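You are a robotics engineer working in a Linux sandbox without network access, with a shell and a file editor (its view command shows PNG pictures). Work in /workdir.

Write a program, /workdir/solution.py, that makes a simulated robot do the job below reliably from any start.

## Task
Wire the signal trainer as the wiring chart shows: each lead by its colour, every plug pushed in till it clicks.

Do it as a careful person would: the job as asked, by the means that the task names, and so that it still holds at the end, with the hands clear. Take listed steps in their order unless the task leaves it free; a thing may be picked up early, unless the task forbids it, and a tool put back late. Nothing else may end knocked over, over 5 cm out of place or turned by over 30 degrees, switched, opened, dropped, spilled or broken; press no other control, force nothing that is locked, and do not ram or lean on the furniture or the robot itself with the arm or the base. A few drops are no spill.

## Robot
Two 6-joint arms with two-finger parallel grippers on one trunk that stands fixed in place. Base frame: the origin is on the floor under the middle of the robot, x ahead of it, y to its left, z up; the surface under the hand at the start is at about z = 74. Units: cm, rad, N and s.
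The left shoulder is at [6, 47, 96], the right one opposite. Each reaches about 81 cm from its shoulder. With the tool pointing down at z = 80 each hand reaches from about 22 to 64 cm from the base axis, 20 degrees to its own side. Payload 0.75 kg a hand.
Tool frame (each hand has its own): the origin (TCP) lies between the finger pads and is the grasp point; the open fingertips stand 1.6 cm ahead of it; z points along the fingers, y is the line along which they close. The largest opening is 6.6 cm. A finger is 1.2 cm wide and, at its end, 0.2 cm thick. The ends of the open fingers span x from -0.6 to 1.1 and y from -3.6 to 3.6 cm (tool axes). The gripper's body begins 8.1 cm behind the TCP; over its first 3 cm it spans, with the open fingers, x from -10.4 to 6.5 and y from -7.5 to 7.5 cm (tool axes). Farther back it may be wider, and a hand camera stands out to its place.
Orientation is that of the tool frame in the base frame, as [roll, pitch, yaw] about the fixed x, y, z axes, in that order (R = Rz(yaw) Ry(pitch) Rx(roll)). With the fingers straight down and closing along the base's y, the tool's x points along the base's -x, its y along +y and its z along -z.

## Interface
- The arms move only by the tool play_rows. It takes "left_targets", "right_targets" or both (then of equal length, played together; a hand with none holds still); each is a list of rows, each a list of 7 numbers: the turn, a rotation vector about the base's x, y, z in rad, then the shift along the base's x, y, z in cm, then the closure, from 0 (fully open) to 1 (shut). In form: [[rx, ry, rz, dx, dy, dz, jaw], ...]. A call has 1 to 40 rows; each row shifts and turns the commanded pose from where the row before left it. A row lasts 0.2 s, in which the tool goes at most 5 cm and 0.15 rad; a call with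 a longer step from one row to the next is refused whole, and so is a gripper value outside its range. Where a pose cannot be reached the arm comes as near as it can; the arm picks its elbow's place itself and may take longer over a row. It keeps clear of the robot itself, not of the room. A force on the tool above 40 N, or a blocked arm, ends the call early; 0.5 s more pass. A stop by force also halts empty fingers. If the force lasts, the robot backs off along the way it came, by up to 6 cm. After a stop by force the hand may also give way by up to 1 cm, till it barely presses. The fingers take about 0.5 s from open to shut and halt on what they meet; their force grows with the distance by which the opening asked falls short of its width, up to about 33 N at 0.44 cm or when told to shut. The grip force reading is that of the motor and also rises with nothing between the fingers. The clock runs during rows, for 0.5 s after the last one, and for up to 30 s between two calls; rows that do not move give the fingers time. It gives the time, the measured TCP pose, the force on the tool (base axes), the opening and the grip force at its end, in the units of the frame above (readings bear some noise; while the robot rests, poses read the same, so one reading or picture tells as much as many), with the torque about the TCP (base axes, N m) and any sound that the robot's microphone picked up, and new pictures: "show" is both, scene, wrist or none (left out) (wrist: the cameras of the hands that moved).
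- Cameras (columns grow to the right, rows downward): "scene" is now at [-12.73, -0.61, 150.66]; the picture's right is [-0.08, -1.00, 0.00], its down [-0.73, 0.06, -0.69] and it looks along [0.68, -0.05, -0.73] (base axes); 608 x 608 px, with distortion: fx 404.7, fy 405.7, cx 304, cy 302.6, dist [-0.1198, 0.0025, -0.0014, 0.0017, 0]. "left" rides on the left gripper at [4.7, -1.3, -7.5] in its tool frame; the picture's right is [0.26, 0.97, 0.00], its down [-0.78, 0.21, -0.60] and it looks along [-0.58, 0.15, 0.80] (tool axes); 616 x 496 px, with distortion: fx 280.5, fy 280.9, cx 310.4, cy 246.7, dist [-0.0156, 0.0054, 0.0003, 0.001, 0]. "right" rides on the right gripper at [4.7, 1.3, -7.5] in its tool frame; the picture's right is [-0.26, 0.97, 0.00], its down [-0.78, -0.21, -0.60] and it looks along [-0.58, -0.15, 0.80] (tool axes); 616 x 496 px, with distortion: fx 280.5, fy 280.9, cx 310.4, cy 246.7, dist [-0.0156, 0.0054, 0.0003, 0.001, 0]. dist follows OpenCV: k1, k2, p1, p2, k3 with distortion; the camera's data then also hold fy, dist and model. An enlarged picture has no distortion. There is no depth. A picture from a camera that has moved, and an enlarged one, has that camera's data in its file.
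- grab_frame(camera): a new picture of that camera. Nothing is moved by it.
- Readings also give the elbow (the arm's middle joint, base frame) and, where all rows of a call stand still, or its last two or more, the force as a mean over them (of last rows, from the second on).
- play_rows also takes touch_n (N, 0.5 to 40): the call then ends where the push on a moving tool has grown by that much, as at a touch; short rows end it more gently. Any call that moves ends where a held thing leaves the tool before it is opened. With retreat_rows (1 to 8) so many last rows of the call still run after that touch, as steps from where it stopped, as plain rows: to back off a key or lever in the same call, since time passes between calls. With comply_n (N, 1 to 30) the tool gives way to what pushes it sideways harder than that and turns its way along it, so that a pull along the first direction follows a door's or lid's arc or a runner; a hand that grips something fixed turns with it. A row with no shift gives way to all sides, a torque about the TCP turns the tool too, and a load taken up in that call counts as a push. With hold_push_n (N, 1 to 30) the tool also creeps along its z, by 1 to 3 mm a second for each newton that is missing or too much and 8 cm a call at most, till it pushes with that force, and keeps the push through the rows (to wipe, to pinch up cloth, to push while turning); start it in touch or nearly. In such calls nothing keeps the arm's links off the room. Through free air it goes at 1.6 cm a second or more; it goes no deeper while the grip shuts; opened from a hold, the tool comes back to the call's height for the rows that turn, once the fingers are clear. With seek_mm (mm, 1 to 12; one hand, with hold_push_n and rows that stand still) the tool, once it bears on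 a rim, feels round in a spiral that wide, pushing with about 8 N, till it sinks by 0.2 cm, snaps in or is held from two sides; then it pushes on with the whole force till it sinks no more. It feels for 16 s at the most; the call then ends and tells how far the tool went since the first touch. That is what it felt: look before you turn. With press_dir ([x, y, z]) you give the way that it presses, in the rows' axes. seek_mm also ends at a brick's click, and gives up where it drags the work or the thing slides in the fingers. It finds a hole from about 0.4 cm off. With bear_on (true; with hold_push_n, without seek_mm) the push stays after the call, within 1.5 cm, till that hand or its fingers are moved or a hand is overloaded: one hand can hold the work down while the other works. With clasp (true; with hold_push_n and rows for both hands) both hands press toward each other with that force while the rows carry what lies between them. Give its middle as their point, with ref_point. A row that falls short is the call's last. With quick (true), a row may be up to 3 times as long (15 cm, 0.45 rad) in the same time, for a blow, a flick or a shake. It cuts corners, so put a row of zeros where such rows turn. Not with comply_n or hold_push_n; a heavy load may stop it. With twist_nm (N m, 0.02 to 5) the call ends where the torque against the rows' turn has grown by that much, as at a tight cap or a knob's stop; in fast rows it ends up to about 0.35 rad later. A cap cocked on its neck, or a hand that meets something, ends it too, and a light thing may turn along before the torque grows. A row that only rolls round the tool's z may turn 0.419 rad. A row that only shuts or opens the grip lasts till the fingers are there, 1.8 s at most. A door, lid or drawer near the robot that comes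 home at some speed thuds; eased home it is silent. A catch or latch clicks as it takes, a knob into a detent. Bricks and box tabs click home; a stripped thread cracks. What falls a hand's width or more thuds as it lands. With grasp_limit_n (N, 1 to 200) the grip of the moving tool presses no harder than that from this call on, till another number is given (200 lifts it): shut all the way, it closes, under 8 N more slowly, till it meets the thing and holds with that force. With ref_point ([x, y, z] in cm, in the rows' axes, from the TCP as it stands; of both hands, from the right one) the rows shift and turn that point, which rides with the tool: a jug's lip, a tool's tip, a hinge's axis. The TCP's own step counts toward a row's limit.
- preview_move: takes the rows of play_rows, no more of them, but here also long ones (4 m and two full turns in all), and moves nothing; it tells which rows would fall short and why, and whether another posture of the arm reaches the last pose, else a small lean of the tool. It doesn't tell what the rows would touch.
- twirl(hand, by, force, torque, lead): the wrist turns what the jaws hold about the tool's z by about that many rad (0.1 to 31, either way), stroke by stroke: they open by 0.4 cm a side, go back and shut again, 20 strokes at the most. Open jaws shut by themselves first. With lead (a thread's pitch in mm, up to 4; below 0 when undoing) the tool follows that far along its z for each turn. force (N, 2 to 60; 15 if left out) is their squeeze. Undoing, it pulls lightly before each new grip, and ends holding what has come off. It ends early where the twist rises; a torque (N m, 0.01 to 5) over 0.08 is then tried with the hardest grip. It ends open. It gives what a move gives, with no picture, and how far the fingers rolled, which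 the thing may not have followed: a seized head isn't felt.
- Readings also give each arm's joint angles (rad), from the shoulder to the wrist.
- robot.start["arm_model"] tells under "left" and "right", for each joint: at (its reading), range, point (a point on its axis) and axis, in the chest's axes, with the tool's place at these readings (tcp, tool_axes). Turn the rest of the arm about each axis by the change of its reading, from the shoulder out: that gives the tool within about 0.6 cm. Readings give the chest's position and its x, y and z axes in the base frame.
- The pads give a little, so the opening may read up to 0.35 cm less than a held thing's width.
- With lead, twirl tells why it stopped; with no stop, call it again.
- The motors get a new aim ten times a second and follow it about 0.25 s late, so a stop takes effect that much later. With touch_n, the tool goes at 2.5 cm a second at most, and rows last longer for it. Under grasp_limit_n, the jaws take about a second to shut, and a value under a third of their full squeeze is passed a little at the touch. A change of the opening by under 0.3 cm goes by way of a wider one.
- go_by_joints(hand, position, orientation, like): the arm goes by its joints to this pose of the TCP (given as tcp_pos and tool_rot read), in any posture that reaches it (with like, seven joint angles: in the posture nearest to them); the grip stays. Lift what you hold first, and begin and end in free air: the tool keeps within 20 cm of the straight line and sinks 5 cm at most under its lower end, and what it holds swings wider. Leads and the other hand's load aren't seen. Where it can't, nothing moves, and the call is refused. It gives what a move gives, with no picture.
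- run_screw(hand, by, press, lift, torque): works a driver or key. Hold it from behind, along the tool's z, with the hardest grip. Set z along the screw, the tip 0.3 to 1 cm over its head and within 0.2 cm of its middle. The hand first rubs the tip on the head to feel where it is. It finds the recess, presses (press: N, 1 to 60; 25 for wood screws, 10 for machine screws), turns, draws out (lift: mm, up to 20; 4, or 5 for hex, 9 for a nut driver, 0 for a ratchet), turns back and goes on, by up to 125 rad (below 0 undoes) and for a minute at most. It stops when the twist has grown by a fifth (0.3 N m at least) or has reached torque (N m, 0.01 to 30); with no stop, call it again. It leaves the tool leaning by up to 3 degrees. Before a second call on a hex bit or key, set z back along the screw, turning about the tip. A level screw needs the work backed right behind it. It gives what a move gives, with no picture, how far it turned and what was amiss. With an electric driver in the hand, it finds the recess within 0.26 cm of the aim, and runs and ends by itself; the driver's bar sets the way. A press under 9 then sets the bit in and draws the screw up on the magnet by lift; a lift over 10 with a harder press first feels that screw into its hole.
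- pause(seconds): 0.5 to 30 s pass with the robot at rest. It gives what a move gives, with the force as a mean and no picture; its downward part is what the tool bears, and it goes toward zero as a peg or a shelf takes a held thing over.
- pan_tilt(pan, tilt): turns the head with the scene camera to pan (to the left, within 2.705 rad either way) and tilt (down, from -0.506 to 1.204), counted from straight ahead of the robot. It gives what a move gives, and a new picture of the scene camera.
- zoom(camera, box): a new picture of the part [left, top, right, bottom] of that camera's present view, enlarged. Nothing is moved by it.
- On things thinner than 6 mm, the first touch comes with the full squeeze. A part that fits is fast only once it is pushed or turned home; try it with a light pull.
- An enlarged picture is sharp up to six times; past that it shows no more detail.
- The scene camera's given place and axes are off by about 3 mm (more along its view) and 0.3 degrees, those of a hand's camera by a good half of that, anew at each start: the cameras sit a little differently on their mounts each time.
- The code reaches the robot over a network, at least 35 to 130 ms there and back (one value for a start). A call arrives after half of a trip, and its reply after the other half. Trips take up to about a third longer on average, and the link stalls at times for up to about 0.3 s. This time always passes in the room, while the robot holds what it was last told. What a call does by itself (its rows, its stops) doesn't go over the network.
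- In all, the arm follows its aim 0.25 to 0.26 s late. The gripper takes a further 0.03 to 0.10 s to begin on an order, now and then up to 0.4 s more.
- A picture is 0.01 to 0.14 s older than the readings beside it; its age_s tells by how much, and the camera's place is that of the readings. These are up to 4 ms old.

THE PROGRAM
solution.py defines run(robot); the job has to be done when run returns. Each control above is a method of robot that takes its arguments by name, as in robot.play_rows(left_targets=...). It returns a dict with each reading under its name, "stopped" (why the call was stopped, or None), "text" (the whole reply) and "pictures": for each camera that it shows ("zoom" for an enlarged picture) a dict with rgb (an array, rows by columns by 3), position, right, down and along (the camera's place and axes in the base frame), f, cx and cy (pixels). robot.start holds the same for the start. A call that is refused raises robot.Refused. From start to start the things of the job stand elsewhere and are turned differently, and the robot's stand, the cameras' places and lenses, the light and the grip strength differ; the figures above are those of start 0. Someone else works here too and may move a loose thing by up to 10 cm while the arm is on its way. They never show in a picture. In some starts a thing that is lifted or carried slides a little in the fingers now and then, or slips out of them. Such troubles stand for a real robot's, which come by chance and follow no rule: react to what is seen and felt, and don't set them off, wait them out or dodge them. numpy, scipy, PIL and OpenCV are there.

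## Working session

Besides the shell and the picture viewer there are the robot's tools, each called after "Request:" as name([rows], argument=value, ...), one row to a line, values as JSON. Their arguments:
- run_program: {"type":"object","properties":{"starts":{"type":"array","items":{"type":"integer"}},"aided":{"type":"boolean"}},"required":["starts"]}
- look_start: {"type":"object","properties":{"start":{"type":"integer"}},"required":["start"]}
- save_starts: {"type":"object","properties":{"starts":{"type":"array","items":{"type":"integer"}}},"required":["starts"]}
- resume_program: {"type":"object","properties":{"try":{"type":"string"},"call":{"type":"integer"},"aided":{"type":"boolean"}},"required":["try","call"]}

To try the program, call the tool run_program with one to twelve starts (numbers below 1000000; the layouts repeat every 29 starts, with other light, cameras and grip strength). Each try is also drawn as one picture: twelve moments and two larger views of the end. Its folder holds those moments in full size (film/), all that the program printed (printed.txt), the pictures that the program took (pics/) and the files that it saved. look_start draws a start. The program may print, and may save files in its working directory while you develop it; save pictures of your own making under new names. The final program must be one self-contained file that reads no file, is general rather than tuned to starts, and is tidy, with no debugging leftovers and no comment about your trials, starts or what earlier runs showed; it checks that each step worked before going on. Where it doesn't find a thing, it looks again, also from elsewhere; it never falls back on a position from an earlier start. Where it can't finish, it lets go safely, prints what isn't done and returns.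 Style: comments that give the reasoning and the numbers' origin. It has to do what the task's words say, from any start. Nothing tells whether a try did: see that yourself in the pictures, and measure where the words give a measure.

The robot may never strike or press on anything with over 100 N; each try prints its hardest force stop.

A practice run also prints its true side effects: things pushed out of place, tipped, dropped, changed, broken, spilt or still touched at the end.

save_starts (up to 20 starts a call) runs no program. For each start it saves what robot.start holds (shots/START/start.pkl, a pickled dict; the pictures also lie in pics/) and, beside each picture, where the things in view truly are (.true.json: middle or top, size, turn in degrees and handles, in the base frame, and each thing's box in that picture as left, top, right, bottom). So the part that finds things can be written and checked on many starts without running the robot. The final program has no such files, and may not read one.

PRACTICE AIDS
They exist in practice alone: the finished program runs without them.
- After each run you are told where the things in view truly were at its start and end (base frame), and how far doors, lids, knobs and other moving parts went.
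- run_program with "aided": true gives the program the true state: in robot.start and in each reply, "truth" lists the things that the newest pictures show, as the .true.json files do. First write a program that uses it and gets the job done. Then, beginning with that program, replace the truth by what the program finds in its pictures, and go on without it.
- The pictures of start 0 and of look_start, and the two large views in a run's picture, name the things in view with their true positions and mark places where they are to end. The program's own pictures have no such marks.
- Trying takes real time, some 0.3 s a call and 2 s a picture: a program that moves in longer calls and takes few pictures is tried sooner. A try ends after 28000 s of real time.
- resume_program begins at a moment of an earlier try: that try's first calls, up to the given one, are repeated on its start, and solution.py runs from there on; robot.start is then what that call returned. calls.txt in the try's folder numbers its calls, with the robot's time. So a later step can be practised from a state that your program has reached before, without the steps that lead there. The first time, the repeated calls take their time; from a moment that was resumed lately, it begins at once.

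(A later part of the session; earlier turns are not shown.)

```bash
cd /workdir && cat src/g_plan.py
```

```text
# ---------------------------------------------------------------- how to hold a plug, and where

GRIP_OPENING = 2.4       # leaves 5 mm on each side of a plug's body
CONE_OPENING = 1.6       # and the same beside its cone
GRIP_PLACES = (0, -0.7, 0.9, -2.7, -3.5)      # along a plug; only the first two will do for pushing it in
# A plug goes in with the hand's camera over its pin.  The fingers then have to slant by this much
# for the camera to stay in front of the trainer; more would put the hand's bracket on the bench.
PLUG_IN_PITCH = np.radians(28)
# Places of the pin's tip (before the socket, outward from it, over it) from which the hand's camera
# sees the socket and its label beside the pin.  The camera is rolled, and sees farther inward.
LOOKOUTS = ((2.7, 1.5, 6.0), (1.2, 2.6, 6.0), (4.2, 2.0, 6.0))
HOVER = 9.0
HANGING = BENCH + LEAD_SPAN + PIN_TIP      # height of a held plug when the pin of the other just touches
LAID_LENGTH = 40.0       # the hand's way over the bench while it lets a lead down; a little taut
TRAIL = 6.5              # the stiff lead hangs so far behind the plug that is held level
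ROBOT_FRONT, ROBOT_TOP = 18.3, 83.5      # the robot's own base plate, measured from a hand's camera

# over: the camera is on the pin's side.  pitch: the fingers slant toward the pin.  lean: the hand
# rolls about the plug, to its left.  at: where along the plug the pads meet it.  back: how far the
# plug is first drawn back, from under a strand that lies across it.
Hold = namedtuple("Hold", "over pitch lean at back", defaults=[0])


def opening_for(at):
    return CONE_OPENING if at < -2.5 else GRIP_OPENING


@functools.cache
def tool_on_plug(hold):
    """The tool's pose in the frame of a lying plug, with a fingertip just on the bench."""
    rolled = turn([-hold.lean, 0, 0])
    axes = rolled @ turn([0, -hold.pitch, 0]) @ np.diag([1, -1, -1] if hold.over else [-1, 1, -1])
    lowest = (np.vstack(fingers(opening_for(hold.at))) @ axes.T)[:, 2].min()
    pads = axes @ [0.27, 0, 1.0]
    return Pose(rolled @ [hold.at - pads[0], 0, (-BODY_SIDE - lowest) / np.cos(hold.lean)], axes)


def raised(plug, hold, height):
    """The tool's pose so high over its grasp of a plug, the plug staying between the fingers."""
    return plug.upright() @ tool_on_plug(hold).shifted(turn([-hold.lean, 0, 0]) @ UP * height)


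def lifted_off(plug, hold):
    """The tool's pose once it has taken a plug up."""
    return raised(plug, hold, 3.0).shifted(-hold.back * plug.upright().R[:, 0])


def plug_before(socket, lean, gap, rise=0.0):
    """A plug's pose with its pin so far in front of a socket; a gap below 0 is inside it."""
    return socket @ Pose([-PIN_TIP - gap, 0, rise], turn([-lean, 0, 0]))


def plug_looking(socket, lean, arm, lookout):
    gap, aside, rise = lookout
    return plug_before(socket, lean, gap) @ Pose([0, aside * arm.outward, rise], np.eye(3))


def between(*corners):
    """Points about 1 cm apart along the lines from corner to corner."""
    corners = np.array(corners, float)
    return np.vstack([np.linspace(a, b, int(np.linalg.norm(b - a)) + 2) for a, b in zip(corners, corners[1:])])


# The hand behind its fingers, from the job sheet: finger rails, camera, bracket and motor.
HAND = np.vstack([between([x, -y, z], [x, y, z], [-x2, y, z], [-x2, -y, z], [x, -y, z]) for x, x2, y, z in (
    (2.5, 2.5, 7.5, -8.1), (2.5, 2.5, 7.5, -11), (6.5, 10.4, 2.6, -8.1), (6.5, 10.4, 2.6, -13), (3, 3, 3, -20))])


class Room:
    """What a hand has to keep clear of, as boxes in the trainer's frame."""

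    def __init__(self, face, filled):
        self.frame, floor = face.frame, BENCH - SOCKET_HEIGHT
        left, right = face.places.max() + 3.2, face.places.min() - 3.2
        boxes = [([0, right, floor], [8, left, TRAINER_TOP - SOCKET_HEIGHT]),
                 ([2, right, floor], [8, left, TRAINER_TOP + 2.3 - SOCKET_HEIGHT]),     # button, sensors, lamp
                 ([6, -200, floor], [60, 200, 60])]                                     # the charts behind it
        boxes += [([CONE_END - BODY_HALF - 1, face.places[k] - 0.8, -0.8], [0, face.places[k] + 0.8, 0.8]) for k in filled]
        self.low, self.high = map(np.array, zip(*boxes))

    def clearance(self, tool, opening, held=None):
        """The least gap between hand and room, after allowing for a slant that is 3 degrees off."""
        blades = [between(*((x, side * (opening / 2 + thick), z) for x, z, thick in (*FINGER[0], FINGER[0][0])))
                  for side in (-1, 1)]
        load = [] if held is None else [held.out(between([CONE_END, 0, -BODY_SIDE], [PIN_TIP, 0, -BODY_SIDE]))]
        own = np.vstack([HAND, *blades, *load])
        points = tool.out(own)
        local = self.frame.into(points)[:, None]
        gaps = np.maximum(self.low - local, local - self.high).max(-1).min(-1)
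        gaps = np.minimum(gaps, np.maximum(points[:, 0] - ROBOT_FRONT, points[:, 2] - ROBOT_TOP))
        gaps[:len(HAND)] = np.minimum(gaps[:len(HAND)], points[:len(HAND), 2] - BENCH)
        return np.min(gaps - 0.05 * np.linalg.norm(own, axis=1))


Direct = namedtuple("Direct", "cost colour plug arm hold socket lean track")
Relay = namedtuple("Relay", "cost colour plug arm hold place hold_there")
PLUG_IN_HOLD = Hold(True, PLUG_IN_PITCH, 0, 0)


def remembered(method):
    """For a planner's answers, which hold as long as its one look at the bench does."""
    @functools.wraps(method)
    def answer(self, *question):
        if (method, question) not in self.memory:
            self.memory[method, question] = method(self, *question)
        return self.memory[method, question]
    return answer


class Planner:
    """Chooses the next plug, with hand and hold, from what one look at the bench shows.

    A lead that lies under another and is carried back over it hooks into it, and both go taut.  So
    each lead is first drawn out by one plug till it hangs free, is laid down on top of the others on
    the way to its socket, and is finished before the next one is begun.

    A plug goes straight into its socket where one hand can do that.  Otherwise it is first laid
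    down again, pointing at the trainer, where the hand for that socket can take it."""

    def __init__(self, arms, face, room, bench, past):
        """past holds the steps that put no plug in; they are not repeated lightly."""
        self.arms, self.face, self.room, self.bench, self.past = arms, face, room, bench, past
        self.memory = {}

    def tried(self, colour, plug, within):
        return [old for old in self.past if old.colour == colour and np.linalg.norm(old.plug.p - plug.p) < within]

    @remembered
    def socket_ways(self, index):
        """(cost, arm, lean) of each arm's easiest way to push a plug into a socket, the best first."""
        socket, held, best = self.face.socket(index), tool_on_plug(PLUG_IN_HOLD), []
        for arm in self.arms:
            ways = []
            for lean in np.radians(np.arange(-35, 36, 5)):
                tools = [plug @ held for plug in (plug_looking(socket, lean, arm, LOOKOUTS[0]),
                                                  plug_before(socket, lean, 3), plug_before(socket, lean, -PIN_DEPTH))]
                strain = max(arm.strain(tool) for tool in tools)
                if strain < 1.1 and self.room.clearance(tools[-1], GRIP_OPENING) > 0:
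                    ways.append((strain ** 2 + 4 * lean ** 2, arm, lean))
            best += sorted(ways, key=first)[:1]
        return sorted(best, key=first)

    @remembered
    def clutter(self, colour, plug):
        """For each place at which a plug may be held: (cost of what lies in the fingers' way, Hold.back)."""
        bench = self.bench
        own = cv2.dilate(bench.cover(plug, (BODY, CONE, STUB, PIN)), bench.disc(0.9))
        foreign = np.max([like for other, like in bench.like.items() if other not in (colour, "black")], axis=0)
        taken = np.maximum(foreign, np.maximum(1 - bench.bare, bench.core("black")) * (1 - own) * bench.known)
        # A strand gives way to a finger; what is as wide as a plug stops it.
        solid = cv2.morphologyEx(np.uint8(taken > 0.5), cv2.MORPH_OPEN, bench.disc(1.25))

        def seen(layer, x, y):
            x, y = np.broadcast_arrays(x, y)
            return bench.at(layer, plug.out(np.stack([x, y, np.where(abs(y) < BODY_SIDE, 0.5, -0.3)], -1)))

        found, slant = {}, np.arange(-1.5, 1.6, 0.1)
        for at in GRIP_PLACES:
            pads, ahead = np.arange(at - 1.2, at + 1.05, 0.1)[:, None], np.arange(at + 0.3, PIN_TIP - 0.3, 0.1)[:, None]
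            half = opening_for(at) / 2
            strands = seen(taken, pads, np.linspace(-1, 1, 28) * (half + 0.5)).mean()
            blocks = seen(solid, pads, np.outer((-1, 1), half + np.array([-0.1, 0.1, 0.3])).ravel()).mean()
            crossed = np.minimum(seen(taken, ahead + slant, 1.9), seen(taken, ahead - slant, -1.9)).max() > 0.6
            found[at] = (25 * strands + 30 * blocks + 1.5 * crossed, 5.5 * crossed)
        return found

    def overhang(self, tool):
        """How much of the hand hangs low over other work, such as the tray, which is 7 cm high at most."""
        points = tool.out(HAND)
        under = self.bench.at(self.bench.bulky, points * [1, 1, 0] + UP * LYING)
        return float(np.sum(under * (points[:, 2] < BENCH + 8))) / 10

    def holds(self, arm, colour, plug, overs, pitches, places):
        """(cost, hold) for each way in which this arm can pick up a plug, the cheapest first."""
        found = []
        for over, pitch, lean, at in itertools.product(overs, pitches, np.radians([0, -10, 10, -20, 20, -27, 27]), places):
            clutter, back = self.clutter(colour, plug)[at]
            hold = Hold(over, pitch, lean, at, back)
            tool = raised(plug, hold, 0)
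            strain = max(arm.strain(tool), arm.strain(raised(plug, hold, HOVER)))
            if strain < 1:
                gap = min(self.room.clearance(pose, opening_for(at)) for pose in (tool, raised(plug, hold, 3), lifted_off(plug, hold)))
                if gap > -0.25:
                    failures = sum(abs(old.hold.at - at) < 0.7 for old in self.tried(colour, plug, 1.5))
                    found.append((strain ** 2 + 8 * lean ** 2 + 0.3 * abs(at) + clutter + 1.5 * failures
                                  + 7 * max(0.55 - gap, 0) + 3 * self.overhang(tool), hold))
        return sorted(found, key=first)

    @staticmethod
    def turns_short(arm, start, goal):
        """Whether the hand gets there by the short way round, which does not wind up the lead."""
        return abs(arm.posture(goal).roll - arm.posture(start).roll) < np.pi

    @remembered
    def free_room(self, colour):
        """A map of the distance to anything but this lead."""
        bench = self.bench
        own = cv2.dilate(np.uint8(bench.like[colour] > 0.3), bench.disc(0.9))
        taken = np.uint8((bench.bare < 0.5) & (own == 0) | ~bench.known)
        return cv2.distanceTransform(1 - taken, cv2.DIST_L2, 5) * bench.CELL

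    @staticmethod
    def aloft(arm, place):
        """The easiest pose in which a hand holds a plug high up: about as it goes in, but tipped up."""
        tools = [(level_pose(*place, swing * arm.outward).nudged([0, 0, 0, 0, -tip, 0]) @ tool_on_plug(PLUG_IN_HOLD), tip + swing)
                 for tip in (0, 0.25, 0.5, 0.75) for swing in (0, 0.3, 0.6)]
        return min(tools, key=lambda option: arm.strain(option[0]) + 0.3 * option[1])[0]

    @remembered
    def laying(self, colour, arm, index, other):
        """(cost, poses) of the best way to let a hanging lead down, toward the socket of its held plug.

        The hand sinks as fast as it goes, first along a clear lane and then toward the socket.  That
        leaves the loose plug in the lane, if it can be on the side of its own socket."""
        socket, toward = self.face.socket(index), np.sign(self.face.places[other] - self.face.places[index])
        ways = []
        for side, back, bend in itertools.product((1, -1), np.arange(15, 29, 1.5), range(-18, 13, 6)):
            rest = np.hypot(back - TRAIL - 6, bend)
            far = side * (bend + LAID_LENGTH - rest)
            loose = socket @ level_pose(-back, far - 4 * side, LYING - SOCKET_HEIGHT, side * 1.3)
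            free = self.bench.at(self.free_room(colour), loose.out(between([-4, 0, 0], [4, 0, 0])))
            tool = raised(loose, PLUG_IN_HOLD, 0)
            onward = min([cost + hand.strain(tool) ** 2 for cost, hand, _ in self.socket_ways(other)] + [4])
            cost = (onward + 5 * (side != toward) + 0.003 * bend ** 2 + 0.25 * np.mean(np.maximum(4 - free, 0) ** 2)
                    + 3 * self.overhang(tool) + 3 * max(2 - self.room.clearance(tool, GRIP_OPENING), 0)
                    + 0.7 * max(BENCH_EDGE + 9 - loose.p[0], 0)
                    + 9 * self.bench.at(self.bench.bulky, loose.out(between([-9, 0, 0], [7, 0, 0]))).max())
            ways.append((cost, socket.out([[TRAIL - back, far, HANGING - SOCKET_HEIGHT], [TRAIL - back, side * bend, 6 + rest]])))
        best = (np.inf, None)
        for cost, places in sorted(ways, key=first):
            if cost < best[0]:
                track = [self.aloft(arm, place) for place in places]
                best = min(best, (cost + 3 * max(map(arm.strain, track)) ** 4, track), key=first)
        return best

    def drawing(self, arm, plug, hold):
        """Poses that draw a lead out along itself, till its other plug hangs over the highest strand."""
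        ahead = unit(plug.R[:, 0] * [1, 1, 0])
        start = min((raised(plug, hold, 12).shifted(out * ahead) for out in (6, 3, 0)), key=lambda tool: max(arm.strain(tool), 0.7))
        x, y, _ = plug.p + 4 * ahead
        return [start, self.aloft(arm, [np.clip(x, 34, 44), arm.outward * np.clip(arm.outward * y, 12, 36), HANGING + 6])]

    def socket_costs(self, colour, index, other):
        """(cost, arm, lean, track) for each arm's way to a socket; other is the lead's other open one."""
        for cost, arm, lean in self.socket_ways(index):
            laying, track = (0, []) if other is None else self.laying(colour, arm, index, other)
            yield cost + laying, arm, lean, track

    def direct(self, colour, plug, index, other):
        """The ways to take a plug from where it lies into a socket."""
        for cost, arm, lean, track in self.socket_costs(colour, index, other):
            goal = plug_before(self.face.socket(index), lean, 0) @ tool_on_plug(PLUG_IN_HOLD)
            for more, hold in self.holds(arm, colour, plug, [True], [PLUG_IN_PITCH], GRIP_PLACES[:2])[:4]:
                if abs(hold.lean) < 0.36 and more < 3 and self.turns_short(arm, raised(plug, hold, 0), goal):
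                    yield Direct(cost + more, colour, plug, arm, hold, index, lean, track and self.drawing(arm, plug, hold) + track)

    def resting_places(self, colour, index, other, anchor):
        """(cost, pose) of clear places from which a plug can go straight into this socket."""
        socket, places = self.face.socket(index), []
        for (cost, arm, *_), back, aside, heading in itertools.product(
                self.socket_costs(colour, index, other), np.arange(11, 28, 2.0), np.arange(-30, 31, 2.5), (0.1, 0.6)):
            plug = socket @ level_pose(-back, aside, LYING - SOCKET_HEIGHT, heading * arm.outward)
            free = self.bench.at(self.free_room(colour), plug.out([[-1.5, 0, 0], [0, 0, 0], [1.5, 0, 0]])).min()
            if free < 0.5 or anchor is not None and np.linalg.norm(plug.p - anchor) > 0.72 * LEAD_SPAN:
                continue
            if anchor is not None:      # on the wrong side of its seated plug the lead would curl
                cost += 0.3 * max(6 - np.sign(socket.p[1] - anchor[1]) * (plug.p[1] - anchor[1]), 0)
            # The lead is springy and may swing a plug round a little when it is let go.
            strain = max(arm.strain(raised(plug.nudged([0, 0, 0, 0, 0, swing]), PLUG_IN_HOLD, 0)) for swing in (-0.35, 0.35))
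            if strain < 1 and self.room.clearance(raised(plug, PLUG_IN_HOLD, 0), GRIP_OPENING) > 1.2:
                places.append((cost + strain ** 2 + 0.03 * np.hypot(back, aside) + 0.5 * max(3.5 - free, 0) ** 2, plug))
        return sorted(places, key=first)

    def refuge(self, step, plug, anchor):
        """(place, hold) for laying down a plug that did not go in; at worst, where it came from."""
        places = [(cost + 0.1 * np.linalg.norm(place.p - plug.p), place, PLUG_IN_HOLD)
                  for cost, place in self.resting_places(step.colour, step.socket, None, anchor)
                  if step.arm.strain(raised(place, PLUG_IN_HOLD, 0)) < 1]
        return min(places + [(20, step.plug, step.hold)], key=first)[1:]

    def relay(self, colour, plug, places):
        """The easiest way of each arm and each side of its hand to lay a plug on one of these places."""
        for arm, over in itertools.product(self.arms, (False, True)):
            holds = self.holds(arm, colour, plug, [over], np.radians([0, -15, 15, 28]), GRIP_PLACES)
            options = []
            for cost, hold in holds[:6]:
                start, found = raised(plug, hold, 0), len(options)
                for (more, place), lean in itertools.product(places, np.radians([0, -18, 18])):
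                    there = hold._replace(lean=lean)
                    tool = raised(place, there, 0)
                    strain = max(arm.strain(tool), arm.strain(raised(place, there, 4)))
                    if strain < 1 and self.turns_short(arm, start, tool) and self.room.clearance(tool, GRIP_OPENING) > 1:
                        options.append(Relay(cost + more + strain ** 2 + 5 * lean ** 2 + abs(hold.pitch) + 3 * self.overhang(tool)
                                             + 0.03 * np.linalg.norm(place.p - plug.p), colour, plug, arm, hold, place, there))
                    if len(options) > found + 30:
                        break
            yield from sorted(options, key=first)[:1]

    def next_step(self, plugs, sockets, seated):
        """The best step, or None.  For each colour: its loose plugs, its open sockets, its seated plug."""
        def urgency(colour):
            """A lead with one end in is finished first.  Then the rearmost comes, before loops cover
            it; close under the sockets it would be out of reach once other plugs stand over it."""
            gaps = [-self.face.frame.into(plug.p)[0] for plug in plugs[colour]]
            return 20 if colour in seated else 3 * ramp(min(gaps), 9, 5) - 0.5 * np.mean(gaps)

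        @functools.cache
        def covered(colour, plug):
            """A strand that lies on a lead near its plug would be lifted with it.  A loose lead may
            then fall off the bench, so what lies on top goes first."""
            if colour in seated:
                return 0
            clear = np.linalg.norm(self.bench.followed(colour, plug) - plug.p, axis=1).max()
            beyond = self.bench.followed(colour, plug, under=seated)
            buried = any(np.linalg.norm(beyond - end.p, axis=1).min() > 4 for end in plugs[colour])
            return np.interp(clear, (8, 20, 35, 40), (4, 1, 0.5, 0)) * (1 + buried) + 6 * buried

        def total(step):
            cost = step.cost - urgency(step.colour)
            if isinstance(step, Relay):      # the plug still has to be put in
                cost += 2.5 if step.colour in seated else 4 + 0.15 * np.linalg.norm(step.place.p - step.plug.p)
            same = [old for old in self.tried(step.colour, step.plug, 5) if type(old) is type(step)]
            return cost + 1.5 * len(same) ** 2 + 2 * sum(old.arm is step.arm and old.hold == step.hold for old in same)

        best, step = np.inf, None
        for colour in sorted((colour for colour in plugs if plugs[colour]), key=urgency, reverse=True):
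            ends = list(itertools.permutations(sockets[colour])) if len(sockets[colour]) > 1 else [(*sockets[colour], None)]
            for kind, plug, (index, other) in itertools.product((Direct, Relay), plugs[colour], ends):
                extra = covered(colour, plug)
                # Planning is slow, so what would not win even in its best case is left out.
                least = min(map(first, self.socket_costs(colour, index, other)), default=np.inf) + extra - urgency(colour)
                if least + (0 if kind is Direct else 3 if colour in seated else 5) < best:
                    options = (self.direct(colour, plug, index, other) if kind is Direct else
                               self.relay(colour, plug, self.resting_places(colour, index, other, seated.get(colour))))
                    best, step = min([(best, step), *((total(option) + extra, option) for option in options)], key=first)
        return step
```

```bash
cd /workdir && cat src/h_job.py
```

```text
# ---------------------------------------------------------------- the job

HEAD_POSES = ((0.0, 0.85), (0.0, 0.7), (0.2, 0.8), (-0.2, 0.8))      # pan and tilt
MOST_STEPS = 26
# The hand's camera looks down on the pin, so it tells the tip's height only to 1.5 mm, against
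# 0.3 mm sideways.  The tip is therefore set down this much too high, and feels its way down.
FEEL_FROM = (0.22, 0.4, 0.3)


class Insertion:
    """The last millimetres, with the pin's tip in touch.  They go by the arm's readings alone."""

    def __init__(self, arm, socket):
        self.arm, self.socket, self.origin = arm, socket, arm.pose
        self.start = self.tip
        self.asked = np.r_[self.start, 0]      # the tip's place and the push that the command stands for

    @property
    def tip(self):
        return self.socket.into((self.arm.pose @ self.arm.held).out([PIN_TIP, 0, 0]))

    def ask(self, place, push):
        """Lead the command to where the tip, if held at this place, pushes so hard; 1.3 N a row."""
        poses, goal = [], np.r_[place, push]
        for *at, force in np.linspace(self.asked, goal, int(abs(push - self.asked[3]) / 1.3) + 2):
            pose = self.origin.shifted(self.socket.R @ (at - self.start))
            poses.append(self.arm.leading(pose, force * self.socket.R[:, 0], self.socket.out(at)))
        self.asked = goal
        self.arm.play(rows_through(poses))
        trace("  ask", goal, self.tip, self.arm.force, self.arm.link.heard)

    def feel(self, aim):
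        """Draw the tip down the socket under a light push; whether it dropped into the hole."""
        self.ask([-0.05, 0, aim], 0.5)
        for height in aim - np.arange(0, 0.65, 0.08):
            self.ask([-0.05, 0, height], 4)
            if self.tip[0] > 0.17:
                return True
        # The tip may hang in the hole's mouth, held by the very pull that drew it down.
        self.ask([0.35, *self.tip[1:]], 3)
        return self.tip[0] > 0.22

    def push_home(self):
        """The pin slides freely for 9 mm; then its catch takes 8 to 12 N.  A pin that lags is jammed."""
        across = self.tip[1:]
        for depth, push in ((0.6, 3), (0.9, 3), (1.2, 8), (1.25, 12), (1.3, 15), (1.3, 18)):
            self.ask([depth, *across], push)
            if "snap" in self.arm.link.heard or not depth - 0.35 < self.tip[0] < PIN_DEPTH + 0.6:
                break

    def run(self, aim):
        """Whether the plug's catch has taken."""
        link, home = self.arm.link, PIN_DEPTH - 0.35
        link.heard = ""
        try:
            if self.feel(aim):
                self.push_home()
        except Setback:      # the robot may stop the hardest push just as the catch takes; that unloads the arm
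            self.asked = np.r_[self.tip, 0]
        if self.tip[0] > home and "snap" not in link.heard:
            # A click can go unheard.  A plug that has caught stands a light pull.
            self.ask([self.tip[0], *self.asked[1:3]], -5)
        # Left loaded, the hand would spring away when it opens.
        self.ask([self.tip[0], *self.asked[1:3]], 0)
        return self.tip[0] > home and "pop" not in link.heard


class Job:
    def __init__(self, robot):
        self.link = Link(robot)
        self.arms = [Arm(self.link, side) for side in ("left", "right")]
        self.face = self.wiring = self.room = self.view = None
        self.filled = {}         # socket -> colour of the plug in it
        self.past = []           # the steps that put no plug in

    # ---- looking with the head

    def park_pose(self, arm):
        """Beside its own shoulder a hand hides nothing of the leads; it keeps its wrist's roll."""
        pose = Pose([30, 42 * arm.outward, 100], np.diag([-1, 1, -1]))
        twist = np.clip(arm.posture(arm.pose).roll, -2.4, 2.4) - arm.posture(pose).roll
        return pose.nudged([0, 0, 0, 0, 0, twist])

    def park(self):
        for arm in self.arms:
            for opening in (0.5, 4.0, 2.0, None):
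                try:
                    if self.room is None:
                        arm.move(self.park_pose(arm), speed=4.0)
                    elif np.linalg.norm(arm.pose.p - self.park_pose(arm).p) > 4:
                        self.travel(arm, self.park_pose(arm), HOVER)
                    break
                except Setback as setback:
                    if opening is None:
                        raise
                    # A strand round the fingers goes slack when they close, one between them when they open.
                    print(f"While drawing back, {setback}.")
                    with contextlib.suppress(Setback):
                        arm.move(arm.pose.shifted(UP * np.clip(BENCH + 5 - arm.pose.p[2], -3, 0)), opening=opening, speed=1.0)
                        arm.move(arm.pose.shifted(-7 * arm.pose.R[:, 2]), speed=1.0)

    def aim_head(self, pan, tilt):
        self.view = Picture(self.link.call("pan_tilt", pan=pan, tilt=tilt)["pictures"]["scene"])

    def bench_pictures(self):
        """Two enlarged pictures, which hold the bench as far as the arms reach."""
        halves = ([[x, side * y, BENCH] for x in (21, 60) for y in (-2, 52)] for side in (-1, 1))
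        return [self.link.zoom("scene", self.view.box_round(np.array(half), 0)) for half in halves]

    def study(self, pictures):
        """Find the sockets and read the chart; whether that worked."""
        row = find_row(pictures)
        if row is None:
            return False
        frame, reach = row[0], row[1] + 8
        thirds = ([[0, reach * (middle + y), z] for y in (-0.35, 0.35) for z in (-3, 3)] for middle in (-2 / 3, 0, 2 / 3))
        face = Face(frame, reach, [self.link.zoom("scene", self.view.box_round(frame.out(third), 0)) for third in thirds])
        bars = chart_bars(self.view, frame)
        if len(bars) < 2:
            return False
        ends = np.vstack(list(bars.values()))
        middle, half = (ends.min(0) + ends.max(0)) / 2, 1.35 * np.ptp(ends[:, 0])
        self.wiring = read_chart(self.link.zoom("scene", self.view.box(middle - half, middle + half, 0)), face)
        self.face, self.room = face, Room(face, self.filled)
        return self.wiring is not None

    def map_bench(self, pictures, low=(16, -58), high=(60, 58), hidden=None):
        bench = BenchMap(pictures, low, high, hidden)
        # The trainer, and the plugs that are in it, are not part of the bench.
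        local = self.face.frame.into(bench.points)
        beside = (local[..., 1] > self.face.places.max() + 3.2) | (local[..., 1] < self.face.places.min() - 3.2)
        bench.known &= local[..., 0] < np.where(beside, 6, -0.4)
        for index in self.filled:
            seated = plug_before(self.face.socket(index), 0, -PIN_DEPTH)
            bench.known &= cv2.dilate(bench.cover(seated, (BODY, CONE)), bench.disc(1.0)) == 0
        return bench

    def loose_plugs(self, bench, colour, least):
        """(score, pose) of this lead's plugs on a map, leaving out the one that is in its socket."""
        seated = [self.face.socket(index).p for index in self.filled if self.filled[index] == colour]
        return [(score, plug) for score, plug in bench.plugs(colour)
                if score > least and all(np.linalg.norm(plug.p - place) > 6 for place in seated)]

    def search(self, colour, found):
        """Look with the hands for a plug that the head does not see well; found is what the head saw."""
        for arm in self.arms:
            for x, y in ((42, 28), (42, 8), (28, 8), (28, 28)):
                if max(map(first, found), default=0) < 0.55:
                    # Near the robot the camera stands on the far side, and looks back under the base plate.
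                    spot = level_pose(x, y * arm.outward, LYING, 0.7 * arm.outward)
                    self.travel(arm, raised(spot, Hold(x < 35, 0, 0, 0), 15), HOVER, opening=WIDEST)
                    picture = self.link.look(arm.side)
                    bench = self.map_bench([picture], spot.p[:2] - 16, spot.p[:2] + 16, arm.hides(picture))
                    found = found + self.loose_plugs(bench, colour, 0.35)
            self.park()
        return [plug for _, plug in sorted(found, key=first)[-1:]]

    # ---- moving

    def travel(self, arm, goal, height, opening=None):
        """Go to a pose by the first way that is clear: straight, or at least so high over the bench."""
        start = arm.pose

        def lifted(pose, level):
            return pose.shifted(UP * max(level - pose.p[2], 0))

        def drawn_in(pose, level):
            home = np.array([34, 22 * arm.outward, level])
            return Pose(home + (lifted(pose, level).p - home) * 0.6, pose.R)

        ways = []
        for level in BENCH + height + np.array([0, 3, 7]):
            ways += [[lifted(start, level), lifted(goal, level), goal],
                     [lifted(start, level), drawn_in(start, level), drawn_in(goal, level), lifted(goal, level), goal]]
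        risks = []
        for way in ways:
            way[:] = [b for a, b in zip([start, *way], way) if np.abs(a.step_to(b)).max() > 0.01]
            poses = [pose for a, b in zip([start, *way], way) for pose in arm.way(a, b, 2.0)] or [goal]
            # The ends were planned with their own margins; between them the readings may be 2 cm off.
            ends = [min(np.linalg.norm(pose.p - start.p), np.linalg.norm(pose.p - goal.p)) for pose in poses]
            risks.append(max(max(min(0.4 * end - 1, 2) - self.room.clearance(pose, opening or arm.opening, arm.held),
                                 5 * (arm.strain(pose) - 1.25)) for pose, end in zip(poses, ends)))
            if risks[-1] <= 0:
                break
        trace("  travel", arm.side, goal.p, np.array(risks))
        arm.move(*(ways[int(np.argmin(risks))] or [goal]), opening=opening, speed=3.5 if arm.held is None else 2.0)

    # ---- picking up and laying down

    def lying_plug(self, arm, colour, expected):
        """The plug near where it is expected, as the hand's camera sees it from above."""
        picture = self.link.look(arm.side)
        hidden = arm.hides(picture)
        bench = BenchMap([picture], expected.p[:2] - 10, expected.p[:2] + 10, hidden)
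        for score, pose in bench.plugs(colour):
            step = expected.step_to(pose)
            if score > 0.35 and np.linalg.norm(step[:2]) < 4.5 and abs(step[5]) < 0.6:
                pose, share = fit_rolled_plug(picture, colour, pose, [1, 1, 1.5, 0.05, 0.1, 0.2], hidden)
                trace("  hover fit", score, pose.p, angles(pose), share)
                if share > 0.4:
                    return pose
        raise Setback(f"the {colour} plug is not where the head saw it")

    def refit(self, arm, colour, plug, spread, fit=fit_plug):
        picture = arm.view(plug.out([[x, y, 0] for x in (-3.6, 3.8) for y in (-1.3, 1.3)]), 150)
        fitted, share = fit(picture, colour, plug, spread, arm.hides(picture))
        trace("  refit", plug.step_to(fitted) * [1, 1, 1, 57, 57, 57], angles(fitted), share)
        if share < 0.28:
            raise Setback(f"the {colour} plug does not show where it should")
        return fitted

    def pick(self, step):
        """Take a plug from the bench; by how much the readings put the bench too high."""
        arm, colour, hold, exact = step.arm, step.colour, step.hold, isinstance(step, Direct)
        self.travel(arm, raised(step.plug, hold, HOVER), HOVER, opening=4.5)
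        plug = self.lying_plug(arm, colour, step.plug)
        for _ in range(2):
            arm.move(raised(plug, hold, 3.5), opening=opening_for(hold.at), speed=2.0)
            plug = self.refit(arm, colour, plug, [0.4, 0.4, 0.7, 0.04, 0.2, 0.1], fit_rolled_plug)
            arm.move(raised(plug, hold, 2.7), speed=1.0)
            # The camera's own mount leaves the plug's height up to 0.9 cm in doubt, so the bench is felt.
            arm.lower(raised(plug, hold, height) for height in np.arange(2.3, -0.6, -0.4))
            if exact:
                plug = self.refit(arm, colour, plug, [0.2, 0.2, 0.3, 0.04, 0.1, 0.05])
            miss = plug.upright().R.T @ (raised(plug, hold, 0).p - arm.pose.p)
            trace("  grasp miss", miss)
            # Stopped higher than that, a finger stands on the plug itself or on another lead.
            if miss[2] > -1.0:
                break
        held = arm.pose.inverse() @ plug
        arm.grip(0.0)
        trace("  gripped", arm.opening)
        # The body reads 1.2 cm across its flats and 1.7 across its edges.
        if not (1.08 if exact else 0.15) < arm.opening < 1.8:
            raise Setback(f"the fingers closed to {arm.opening} cm on the {colour} plug")
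        # The pads centre the plug and turn it along themselves; on its flats they also square it up.
        pin = unit(held.R[:, 0] * [1, 0, 1])
        arm.held = Pose(held.p * [1, 0, 1], turn(np.cross(held.R[:, 0], pin)) @ held.R)
        if arm.opening < 1.3:
            arm.held = arm.held.unrolled([0, -1 if hold.over else 1, 0])
        arm.move(arm.pose.shifted(lifted_off(plug, hold).p - raised(plug, hold, 0).p), speed=2.0)
        return plug.p[2] - miss[2] - LYING

    def let_go(self, arm):
        """Open just enough to free the plug, and draw the fingers back along themselves."""
        arm.held = None
        arm.grip(max(CONE_OPENING, arm.opening + 1.1) if arm.asked == 0 else arm.asked)
        arm.move(arm.pose.shifted(-4.5 * arm.pose.R[:, 2]), speed=1.5)

    def lay_down(self, arm, place, hold):
        self.travel(arm, raised(place, hold, 3.0), 7.0)
        arm.lower(raised(place, hold, height) for height in np.arange(1.3, -0.8, -0.4))
        self.let_go(arm)

    def relay(self, step):
        self.lay_down(step.arm, step.place.shifted(UP * self.pick(step)), step.hold_there)

    def recover(self, step, planner):
        """After a setback: lay what the hand holds on the bench, and draw the fingers back."""
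        arm = step.arm
        for attempt in range(3):
            try:
                if arm.held is None or arm.opening < 0.15 or attempt == 2:
                    return self.let_go(arm)
                plug = arm.pose @ arm.held
                if isinstance(step, Relay) or np.linalg.norm((plug.p - step.plug.p)[:2]) < 8 and plug.p[2] < BENCH + 3:
                    return self.lay_down(arm, step.plug, step.hold)
                if self.face.frame.into(plug.out([PIN_TIP, 0, 0]))[0] > -2 and plug.p[2] < TRAINER_TOP:
                    arm.move(arm.pose.shifted(-3 * self.face.frame.R[:, 0]), speed=1.0)
                return self.lay_down(arm, *planner.refuge(step, plug, self.seated().get(step.colour)))
            except Setback as setback:
                print(f"While letting go, {setback}.")
                trace(f"SETBACK in recover {setback}")

    # ---- plugging in

    @staticmethod
    def covered(arm, picture):
        """What the fingers and the plug in them hide."""
        plug = arm.pose @ arm.held
        mask = paint(picture.rgb.shape[:2], [polygon(picture, plug, part) for part in (BODY, PIN)])
        return arm.hides(picture) | cv2.dilate(mask, round_kernel(0.2 * picture.scale(plug.p)))

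    def socket_in_view(self, arm, index):
        """A socket's pose as the hand's camera sees it, or None.  It is known by the labels round it."""
        face, expected = self.face, self.face.socket(index)
        picture = arm.view(expected.out([[x, y, z] for x in (-2, 2) for y in (-5, 5) for z in (-1, 3)]), 280)
        hidden = self.covered(arm, picture)
        for disc in find_discs(picture, expected, 4.5, hidden):
            fits = [face.align(picture, hidden, disc, guess, self.filled)
                    for guess in range(len(face.places)) if abs(guess - index) <= 1]
            (second, _), (match, frame) = sorted(fits, key=first)[-2:]
            trace("  labels", match, second)
            if match > max(0.45, second + 0.1):
                return frame @ face.frame.inverse() @ expected
        return None

    def find_again(self, arm, socket):
        """After a longer move the socket may show 1.5 cm off, which is a third of the way to the next."""
        picture = arm.view(socket.out(DISC * 3), 150)
        for found in find_discs(picture, socket, 2.2, self.covered(arm, picture)):
            trace("  found", socket.step_to(found) * [1, 1, 1, 57, 57, 57], "tip", self.tip(arm, found))
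            return found
        raise Setback("the socket does not show where it should")

    def refit_socket(self, arm, socket):
        picture = arm.view(socket.out(DISC * 1.5), 105)
        fitted, share = fit_disc(picture, socket, [0.2, 0.2, 0.2, 0.005, 0.02, 0.02], self.covered(arm, picture))
        trace("  disc", socket.step_to(fitted)[:3], share, "tip", self.tip(arm, fitted), angles(fitted.inverse() @ arm.pose @ arm.held))
        return fitted if share > 0.4 else self.find_again(arm, socket)

    @staticmethod
    def tip(arm, socket):
        """The pin's tip in the socket's frame: its depth, and how far it is left of the axis and over it."""
        return socket.into((arm.pose @ arm.held).out([PIN_TIP, 0, 0]))

    def plug_in(self, step):
        arm, expected = step.arm, self.face.socket(step.socket)

        def tool(plug):
            return plug @ arm.held.unrolled([0, -1, 0]).inverse()

        self.pick(step)
        with contextlib.suppress(Setback):      # a strand may still lie across it
            self.measure_plug(arm, step.colour)
        if step.track:
            arm.move(*step.track, speed=2.0)
        for lookout in LOOKOUTS:
            self.travel(arm, tool(plug_looking(expected, step.lean, arm, lookout)), HOVER)
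            socket = self.socket_in_view(arm, step.socket)
            if socket is not None:
                break
        else:
            raise Setback("the hand's camera does not find the socket")
        trace("  socket", expected.step_to(socket) * [1, 1, 1, 57, 57, 57])
        for aim in FEEL_FROM:
            arm.move(*(tool(plug_before(socket, step.lean, *at)) for at in ((3.2, 2.0), (2.2, 1.4))), speed=1.5)
            self.measure_plug(arm, step.colour)
            if self.room.clearance(tool(plug_before(expected, step.lean, -PIN_DEPTH)), arm.opening) < -0.6:
                raise Setback(f"the {step.colour} plug sits badly in the fingers")
            socket = self.find_again(arm, socket)
            # Going only forward and down keeps every joint on one side of its play.
            for gap, rise in ((1.4, 0.5), (0.8, 0.2), (0.4, 0.05)):
                arm.move(tool(plug_before(socket, step.lean, gap, aim + rise)), speed=0.25)
                socket = self.refit_socket(arm, socket)
            arm.move(tool(plug_before(socket, step.lean, 0.15, aim)), speed=0.15)
            if Insertion(arm, socket).run(aim):
                self.filled[step.socket] = step.colour
                return self.let_go(arm)
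            trace("  missed", self.tip(arm, socket))
            arm.move(arm.pose.shifted(-socket.R[:, 0] * (self.tip(arm, socket)[0] + 2)), speed=1.0)
        raise Setback(f"the {step.colour} plug does not go in")

    def measure_plug(self, arm, colour):
        """See where the plug sits in the fingers; it may have shifted on its way or against a rim."""
        roll = 0.03 if arm.opening < 1.3 else 0.25
        arm.held = arm.pose.inverse() @ self.refit(arm, colour, arm.pose @ arm.held, [0.4, 0.15, 0.3, roll, 0.12, 0.03])

    # ---- the whole job

    def open_sockets(self):
        sockets = {colour: [index for index in pair if index not in self.filled] for colour, pair in self.wiring.items()}
        return {colour: indices for colour, indices in sockets.items() if indices}

    def seated(self):
        return {colour: self.face.socket(index).p for index, colour in self.filled.items()}

    def check_seated(self, pictures):
        """Strike off the plugs that no longer stand in their sockets."""
        for index, colour in list(self.filled.items()):
            x, y = np.meshgrid(np.arange(-3.5, 1, 0.25), np.linspace(-0.35, 0.35, 5))
            points = self.face.socket(index).out(np.stack([x, y, np.full_like(x, BODY_SIDE)], -1))
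            picture = max(pictures, key=lambda picture: picture.sample(points)[1].sum())
            like = likeness(picture.sample(points)[0], colour, bench_colour(picture.rgb))
            trace("  seated", index, colour, "".join(str(int(v * 9.9)) for v in like.mean(0)))
            if like[:, 6:13].mean() < 0.3:
                print(f"The {colour} plug has come out of its socket.")
                del self.filled[index]

    def next_step(self, planner):
        """Plan from what the head sees.  The hands look too where a begun lead, or all that are left, lack a plug."""
        sockets, seated = self.open_sockets(), self.seated()
        found = {colour: self.loose_plugs(planner.bench, colour, 0.35)[:len(sockets[colour])] for colour in sockets}
        trace("PLUGS", *[f"{colour}:" + ",".join(f"{score:.2f}({pose.p[0]:.0f} {pose.p[1]:.0f} {angles(pose)[2]:.0f})" for score, pose in hits) for colour, hits in found.items()])
        plugs = {colour: [plug for score, plug in hits if score > 0.5] for colour, hits in found.items()}
        for colour in sockets:
            if colour in seated and not plugs[colour]:
                plugs[colour] = self.search(colour, found[colour])
        step = planner.next_step(plugs, sockets, seated)
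        if step is None:
            plugs = {colour: self.search(colour, found[colour][len(plugs[colour]):]) for colour in sockets}
            step = planner.next_step(plugs, sockets, seated)
        if step is None:
            raise Setback("no plug is in reach")
        return step

    def wire(self):
        self.park()
        for pan, tilt in HEAD_POSES:
            self.aim_head(pan, tilt)
            if self.study(self.bench_pictures()):
                break
        else:
            raise Setback("the sockets or the chart cannot be read")
        trace(self.wiring, self.face.frame.p)
        for steps_left in range(MOST_STEPS, -1, -1):
            pictures = self.bench_pictures()
            self.check_seated(pictures)
            if not self.open_sockets() or not steps_left:
                return
            self.room = Room(self.face, self.filled)
            planner = Planner(self.arms, self.face, self.room, self.map_bench(pictures), self.past)
            step = self.next_step(planner)
            try:
                (self.plug_in if isinstance(step, Direct) else self.relay)(step)
            except Setback as setback:
                print(f"Setback: {setback}.")
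                trace(f"SETBACK {setback}")
                self.recover(step, planner)
            if not isinstance(step, Direct) or step.socket not in self.filled:
                self.past.append(step)
            self.room = Room(self.face, self.filled)
            self.park()


def run(robot):
    job = Job(robot)
    try:
        job.wire()
    except Setback as setback:
        print(f"Giving up: {setback}.")
    if job.wiring is None:
        print("Not done: no lead is wired.")
    elif job.open_sockets():
        print(f"Not done: these leads still have a plug out: {', '.join(job.open_sockets())}.")
    else:
        print("All leads are wired.")
```

```bash
cd /workdir && cat dev.py helpers.py faults.py v.py t49.py t50.py t51.py t48.py ed.py
```

```text
import pickle, traceback, time
np.set_printoptions(precision=2, suppress=True, linewidth=200)
LOG = []
OUT = open('trace.txt', 'w')
_call = Link.call
def record(item):
    pickle.dump([item], open(f'log{len(LOG) // 200:02d}.pkl', 'ab')); LOG.append(None)
def logged(self, name, **k):
    r = _call(self, name, **k)
    r2 = {a: b for a, b in r.items()}
    if 'pictures' in r2:
        r2['pictures'] = {c: {**p, 'rgb': cv2.imencode('.png', np.ascontiguousarray(p['rgb']))[1].tobytes()} for c, p in r['pictures'].items()}
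    record((name, k, r2))
    if r.get('heard') and r['heard'] != 'snap': trace('HEARD', r['heard'])
    return r
Link.call = logged
def trace(*items):
    print(f'[{len(LOG)-1}]', *(np.round(item, 2) if isinstance(item, (np.ndarray, float)) else item for item in items), file=OUT, flush=True)

_run = run
def run(robot):
    record(('start', {}, robot.start))
    try:
        _run(robot)
    except Exception:
        traceback.print_exc(file=OUT); print('CRASH')


def trace(*items):
    print(*(np.round(item, 2) if isinstance(item, (np.ndarray, float)) else item for item in items))


def angles(pose):
    return np.degrees(Rotation.from_matrix(pose.R).as_euler("xyz")).round(1)


_next_step = Planner.next_step
def traced_step(self, *a):
    step = _next_step(self, *a)
    if step:
        trace("PLAN", type(step).__name__, step.colour, step.plug.p, angles(step.plug)[2], step.arm.side, np.array(step.hold), "cost", step.cost,
              *((step.socket, step.lean) if isinstance(step, Direct) else (step.place.p, angles(step.place)[2], step.hold_there.lean)))
        if isinstance(step, Direct) and step.track:
            trace("  track", *[tool.p.round(0) for tool in step.track], np.array([step.arm.strain(tool) for tool in step.track]))
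    return step
Planner.next_step = traced_step


# ---- injected faults (development only)
ARMS = {}
_init = Arm.__init__
def init(self, link, side):
    _init(self, link, side); ARMS[side] = self
Arm.__init__ = init
FAULT = {"rng": None, "drops": 0, "slides": 0, "moves": 0}
def rng(link):
    if FAULT["rng"] is None:
        FAULT["rng"] = np.random.default_rng(int(abs(link.robot.start["left_tcp_pos"][0] * 1000 + link.robot.start["right_tcp_pos"][1] * 77777)) + SEED)
    return FAULT["rng"]
SEED = 0
_logged = Link.call
def faulty(self, name, **k):
    if name == "play_rows":
        side = "left" if "left_targets" in k else "right"
        arm, rows, r = ARMS[side], k[side + "_targets"], rng(self)
        carried = arm.held is not None and arm.asked == 0 and arm.opening > 0.15 and np.abs(np.array(rows)[:, 3:6]).max() > 0.5
        if carried and FAULT["drops"] < 4 and r.random() < 1 - 0.9965 ** len(rows):
            FAULT["drops"] += 1
            n = int(r.integers(len(rows))) + 1
            reply = _logged(self, name, **{side + "_targets": rows[:n]})
            if reply["stopped"]:
                return reply
            trace("FAULT drop at", arm.pose.p)
            _logged(self, name, **{side + "_targets": [[0] * 6 + [0.6]] * 4})
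            reply = _logged(self, name, **{side + "_targets": [[0] * 6 + [1.0]] * 4})
            return {**reply, "stopped": "the held thing left the tool"}
        if carried and r.random() < 1 - 0.994 ** len(rows):
            step = np.r_[r.uniform(-0.4, 0.4), 0, r.uniform(-0.3, 0.3), 0, r.uniform(-0.2, 0.2), 0]
            arm.held = arm.held.nudged(step); trace("FAULT slide", step)
    return _logged(self, name, **k)
Link.call = faulty
_traced = Planner.next_step
def moved(self, *a):
    step = _traced(self, *a); r = rng(self.arms[0].link)
    if step and FAULT["moves"] < 2 and r.random() < 0.12:
        FAULT["moves"] += 1
        shift = np.r_[r.uniform(-5, 1), r.uniform(-7, 7), 0]; trace("FAULT moved", shift)
        step = step._replace(plug=step.plug.shifted(shift))
    return step
Planner.next_step = moved
import pickle,sys,cv2,numpy as np
from mont import mont
def load(run):
    import glob
    L=[]
    for f in sorted(glob.glob(f'/workdir/runs/{run}/log*.pkl')):
        with open(f,'rb') as h:
            while True:
                try: L+=pickle.load(h)
                except (EOFError,pickle.UnpicklingError): break
    return L
def pic(L,i,c=None):
    P=L[i][2]['pictures']; p=dict(P[c] if c else list(P.values())[0])
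    if isinstance(p['rgb'],bytes): p['rgb']=cv2.imdecode(np.frombuffer(p['rgb'],np.uint8),1)
    return p
if __name__=='__main__':
    L=load(sys.argv[1]); cols=int(sys.argv[2]); w=int(sys.argv[3])
    idx=[int(a) for a in sys.argv[4:]]
    mont([np.ascontiguousarray(pic(L,i)['rgb'][...,::-1]) for i in idx],'/tmp/a.png',cols,w,[str(i) for i in idx])
# cache all lookout pictures
from t33 import *
import glob,pickle
out=[];faces={}
for r in sorted(glob.glob('runs/01[789]_*')+glob.glob('runs/02*_*')):
    run=r[5:]; L=load(run)
    if not L: continue
    Z=[i for i,(n,k,r_) in enumerate(L) if n=='zoom' and k['camera']=='scene']
    L,face=setup(run); faces[run]=(face.frame.p,face.frame.R,face.reach,[L[i][2]['pictures']['zoom'] for i in Z[2:5]])
    plan=None;last=None
    for l in open(f'runs/{run}/trace.txt'):
        if 'PLAN' in l: plan=l; pi=int(re.match(r'\[(\d+)',l)[1])
        if 'labels' in l:
            i=int(re.match(r'\[(\d+)',l)[1])
            if i==last or i>=len(L): continue
            last=i
            c=plan.split()[3]; side='left' if ' left ' in plan else 'right'; index=int(plan.split()[-2])
            h=list(map(float,re.search(side+r' \[([^\]]*)\]',plan)[1].split()))
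            st=state(L,i); tool=Pose(st[f'{side}_tcp_pos'],Rotation.from_euler('xyz',st[f'{side}_tool_rot']).as_matrix()); op=st[f'{side}_opening']
            p=Picture(pic(L,i)); guess=tool@tool_on_plug(Hold(True,h[1],0,h[3])).inverse()
            hid=finger_mask(p,tool,op); plug,share=fit_plug(p,c,guess,[0.4,0.15,0.3,0.03 if op<1.3 else 0.25,0.12,0.03],hid)
            hid=hid|cv2.dilate(paint(p.rgb.shape[:2], [polygon(p, plug, part) for part in (BODY, PIN)]), round_kernel(0.2 * p.scale(plug.p)))
            out.append((run,i,index,side,L[i][2]['pictures']['zoom'],np.packbits(hid),filled_at(run,pi),l.split()[2:4]))
pickle.dump((faces,out),open('/tmp/look.pkl','wb')); print(len(out))
from lib import *
import pickle,sys
from mont import mont
faces,out=pickle.load(open('/tmp/look.pkl','rb'))
def P(d): return Picture({**d,'rgb':cv2.imdecode(np.frombuffer(d['rgb'],np.uint8),1)} if isinstance(d['rgb'],bytes) else d)
F={}
def face_of(run):
    if run not in F: p,R,reach,pics=faces[run]; F[run]=Face(Pose(p,R),reach,[P(d) for d in pics])
    return F[run]
def case(o):
    run,i,index,side,d,hid,filled,old=o; p=P(d)
    return face_of(run),p,np.unpackbits(hid)[:p.rgb[...,0].size].reshape(p.rgb.shape[:2]),index,filled
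if __name__=='__main__':
  np.set_printoptions(precision=2,suppress=True); ims=[]
  for arg in sys.argv[1:]:
    o=next(o for o in out if f'{o[0][9:]}:{o[1]}'==arg); face,p,hid,index,filled=case(o); ex=face.socket(index)
    for disc in find_discs(p,ex,4.5,hid):
        print('disc',ex.step_to(disc)*[1,1,1,57,57,57])
        for g in (index-1,index,index+1):
            if g>10 or g<0: continue
            m,fr=face.align(p,hid,disc,g,filled); s=fr@face.frame.inverse()@face.socket(g)
            print('  ',g,round(m,2),disc.step_to(s)*[1,1,1,57,57,57])
            grid=face.grid(8,-1.2,2.7,0.04)
            ims.append(np.vstack([p.sample(s.out(grid))[0][...,::-1],np.dstack([np.uint8(face.flat(face.socket(g),grid))]*3)]))
  mont(ims,'/tmp/a.png',3,420)
from t50 import *
import time
from multiprocessing import Pool
def one(k):
    o=out[k]; face,p,hid,index,filled=case(o); ex=face.socket(index); res=[]; t=time.time()
    for disc in list(find_discs(p,ex,4.5,hid))[:1]:
        for g in (index-1,index,index+1):
            if g>10 or g<0: continue
            m,fr=face.align(p,hid,disc,g,filled); s=fr@face.frame.inverse()@ex
            res.append((m,g,ex.step_to(s)))
    return k,sorted(res,key=first)[::-1],time.time()-t
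if __name__=='__main__':
    np.set_printoptions(precision=2,suppress=True,linewidth=200); cv2.setNumThreads(1)
    R=[r for r in Pool(2).map(one,range(0,len(out),int(sys.argv[1])),chunksize=10) if r[1]]
    best=np.array([r[1][0][0] for r in R]); sec=np.array([r[1][1][0] for r in R])
    print(len(R),'t',np.mean([r[2] for r in R]).round(2),'best',np.percentile(best,[0,1,5,25,50]),'second',np.percentile(sec,[50,95,99,100]),'margin',np.percentile(best-sec,[0,1,5,25,50]))
    for k,res,t in sorted(R,key=lambda r:min(r[1][0][0]-r[1][1][0],r[1][0][0]-0.45))[:10]:
        o=out[k]; print(f'{o[0][9:]}:{o[1]}',o[2],o[3],[(g,round(float(m),2)) for m,g,s in res],res[0][2]*[1,1,1,57,57,57])
    S=np.array([r[1][0][2] for r in R])*[1,1,1,57,57,57]; print(np.percentile(S,[0,1,99,100],axis=0))
from lib import *
import pickle
from mont import mont
rows=[]
for run,i,c,d,tool,op,plug,share in pickle.load(open('/tmp/lift.pkl','rb')):
    p=Picture({**d,'rgb':cv2.imdecode(np.frombuffer(d['rgb'],np.uint8),1)}); tool=Pose(*tool); plug=Pose(*plug); s=p.scale(plug.p)
    b=bench_colour(p.rgb); shape=p.rgb.shape[:2]
    foreign=np.max([likeness(p.rgb,o,b) for o in COLOURS if o!=c],0)>0.6
    foreign&=paint(shape,[polygon(p,tool,q) for q in fingers(op,0.15)])==0
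    foreign=cv2.morphologyEx(np.uint8(foreign),cv2.MORPH_OPEN,round_kernel(0.33*s))
    body=cv2.erode(paint(shape,[polygon(p,plug,BODY)]),round_kernel(0.15*s)); pin=paint(shape,[polygon(p,plug,PIN)])&~body
    rows.append(((foreign&body).sum()/s**2,(foreign&pin).sum()/s**2,run,i,share,p.rgb))
rows.sort(key=lambda r:-(r[0]+r[1]))
print(np.array([r[0]+r[1] for r in rows[:40]]).round(2))
mont([np.ascontiguousarray(r[5][...,::-1]) for r in rows[:18]],'/tmp/a.png',6,240,[f'{r[2][9:]}:{r[3]} {r[0]:.2f} {r[1]:.2f}' for r in rows[:18]])
def sub(path,old,new,count=1):
    s=open(path).read(); assert s.count(old)>=1,(path,old); open(path,'w').write(s.replace(old,new,count))
def between(path,a,b,new):
    s=open(path).read(); i=s.index(a); j=s.index(b,i) if b else len(s); open(path,'w').write(s[:i]+new+s[j:])
```

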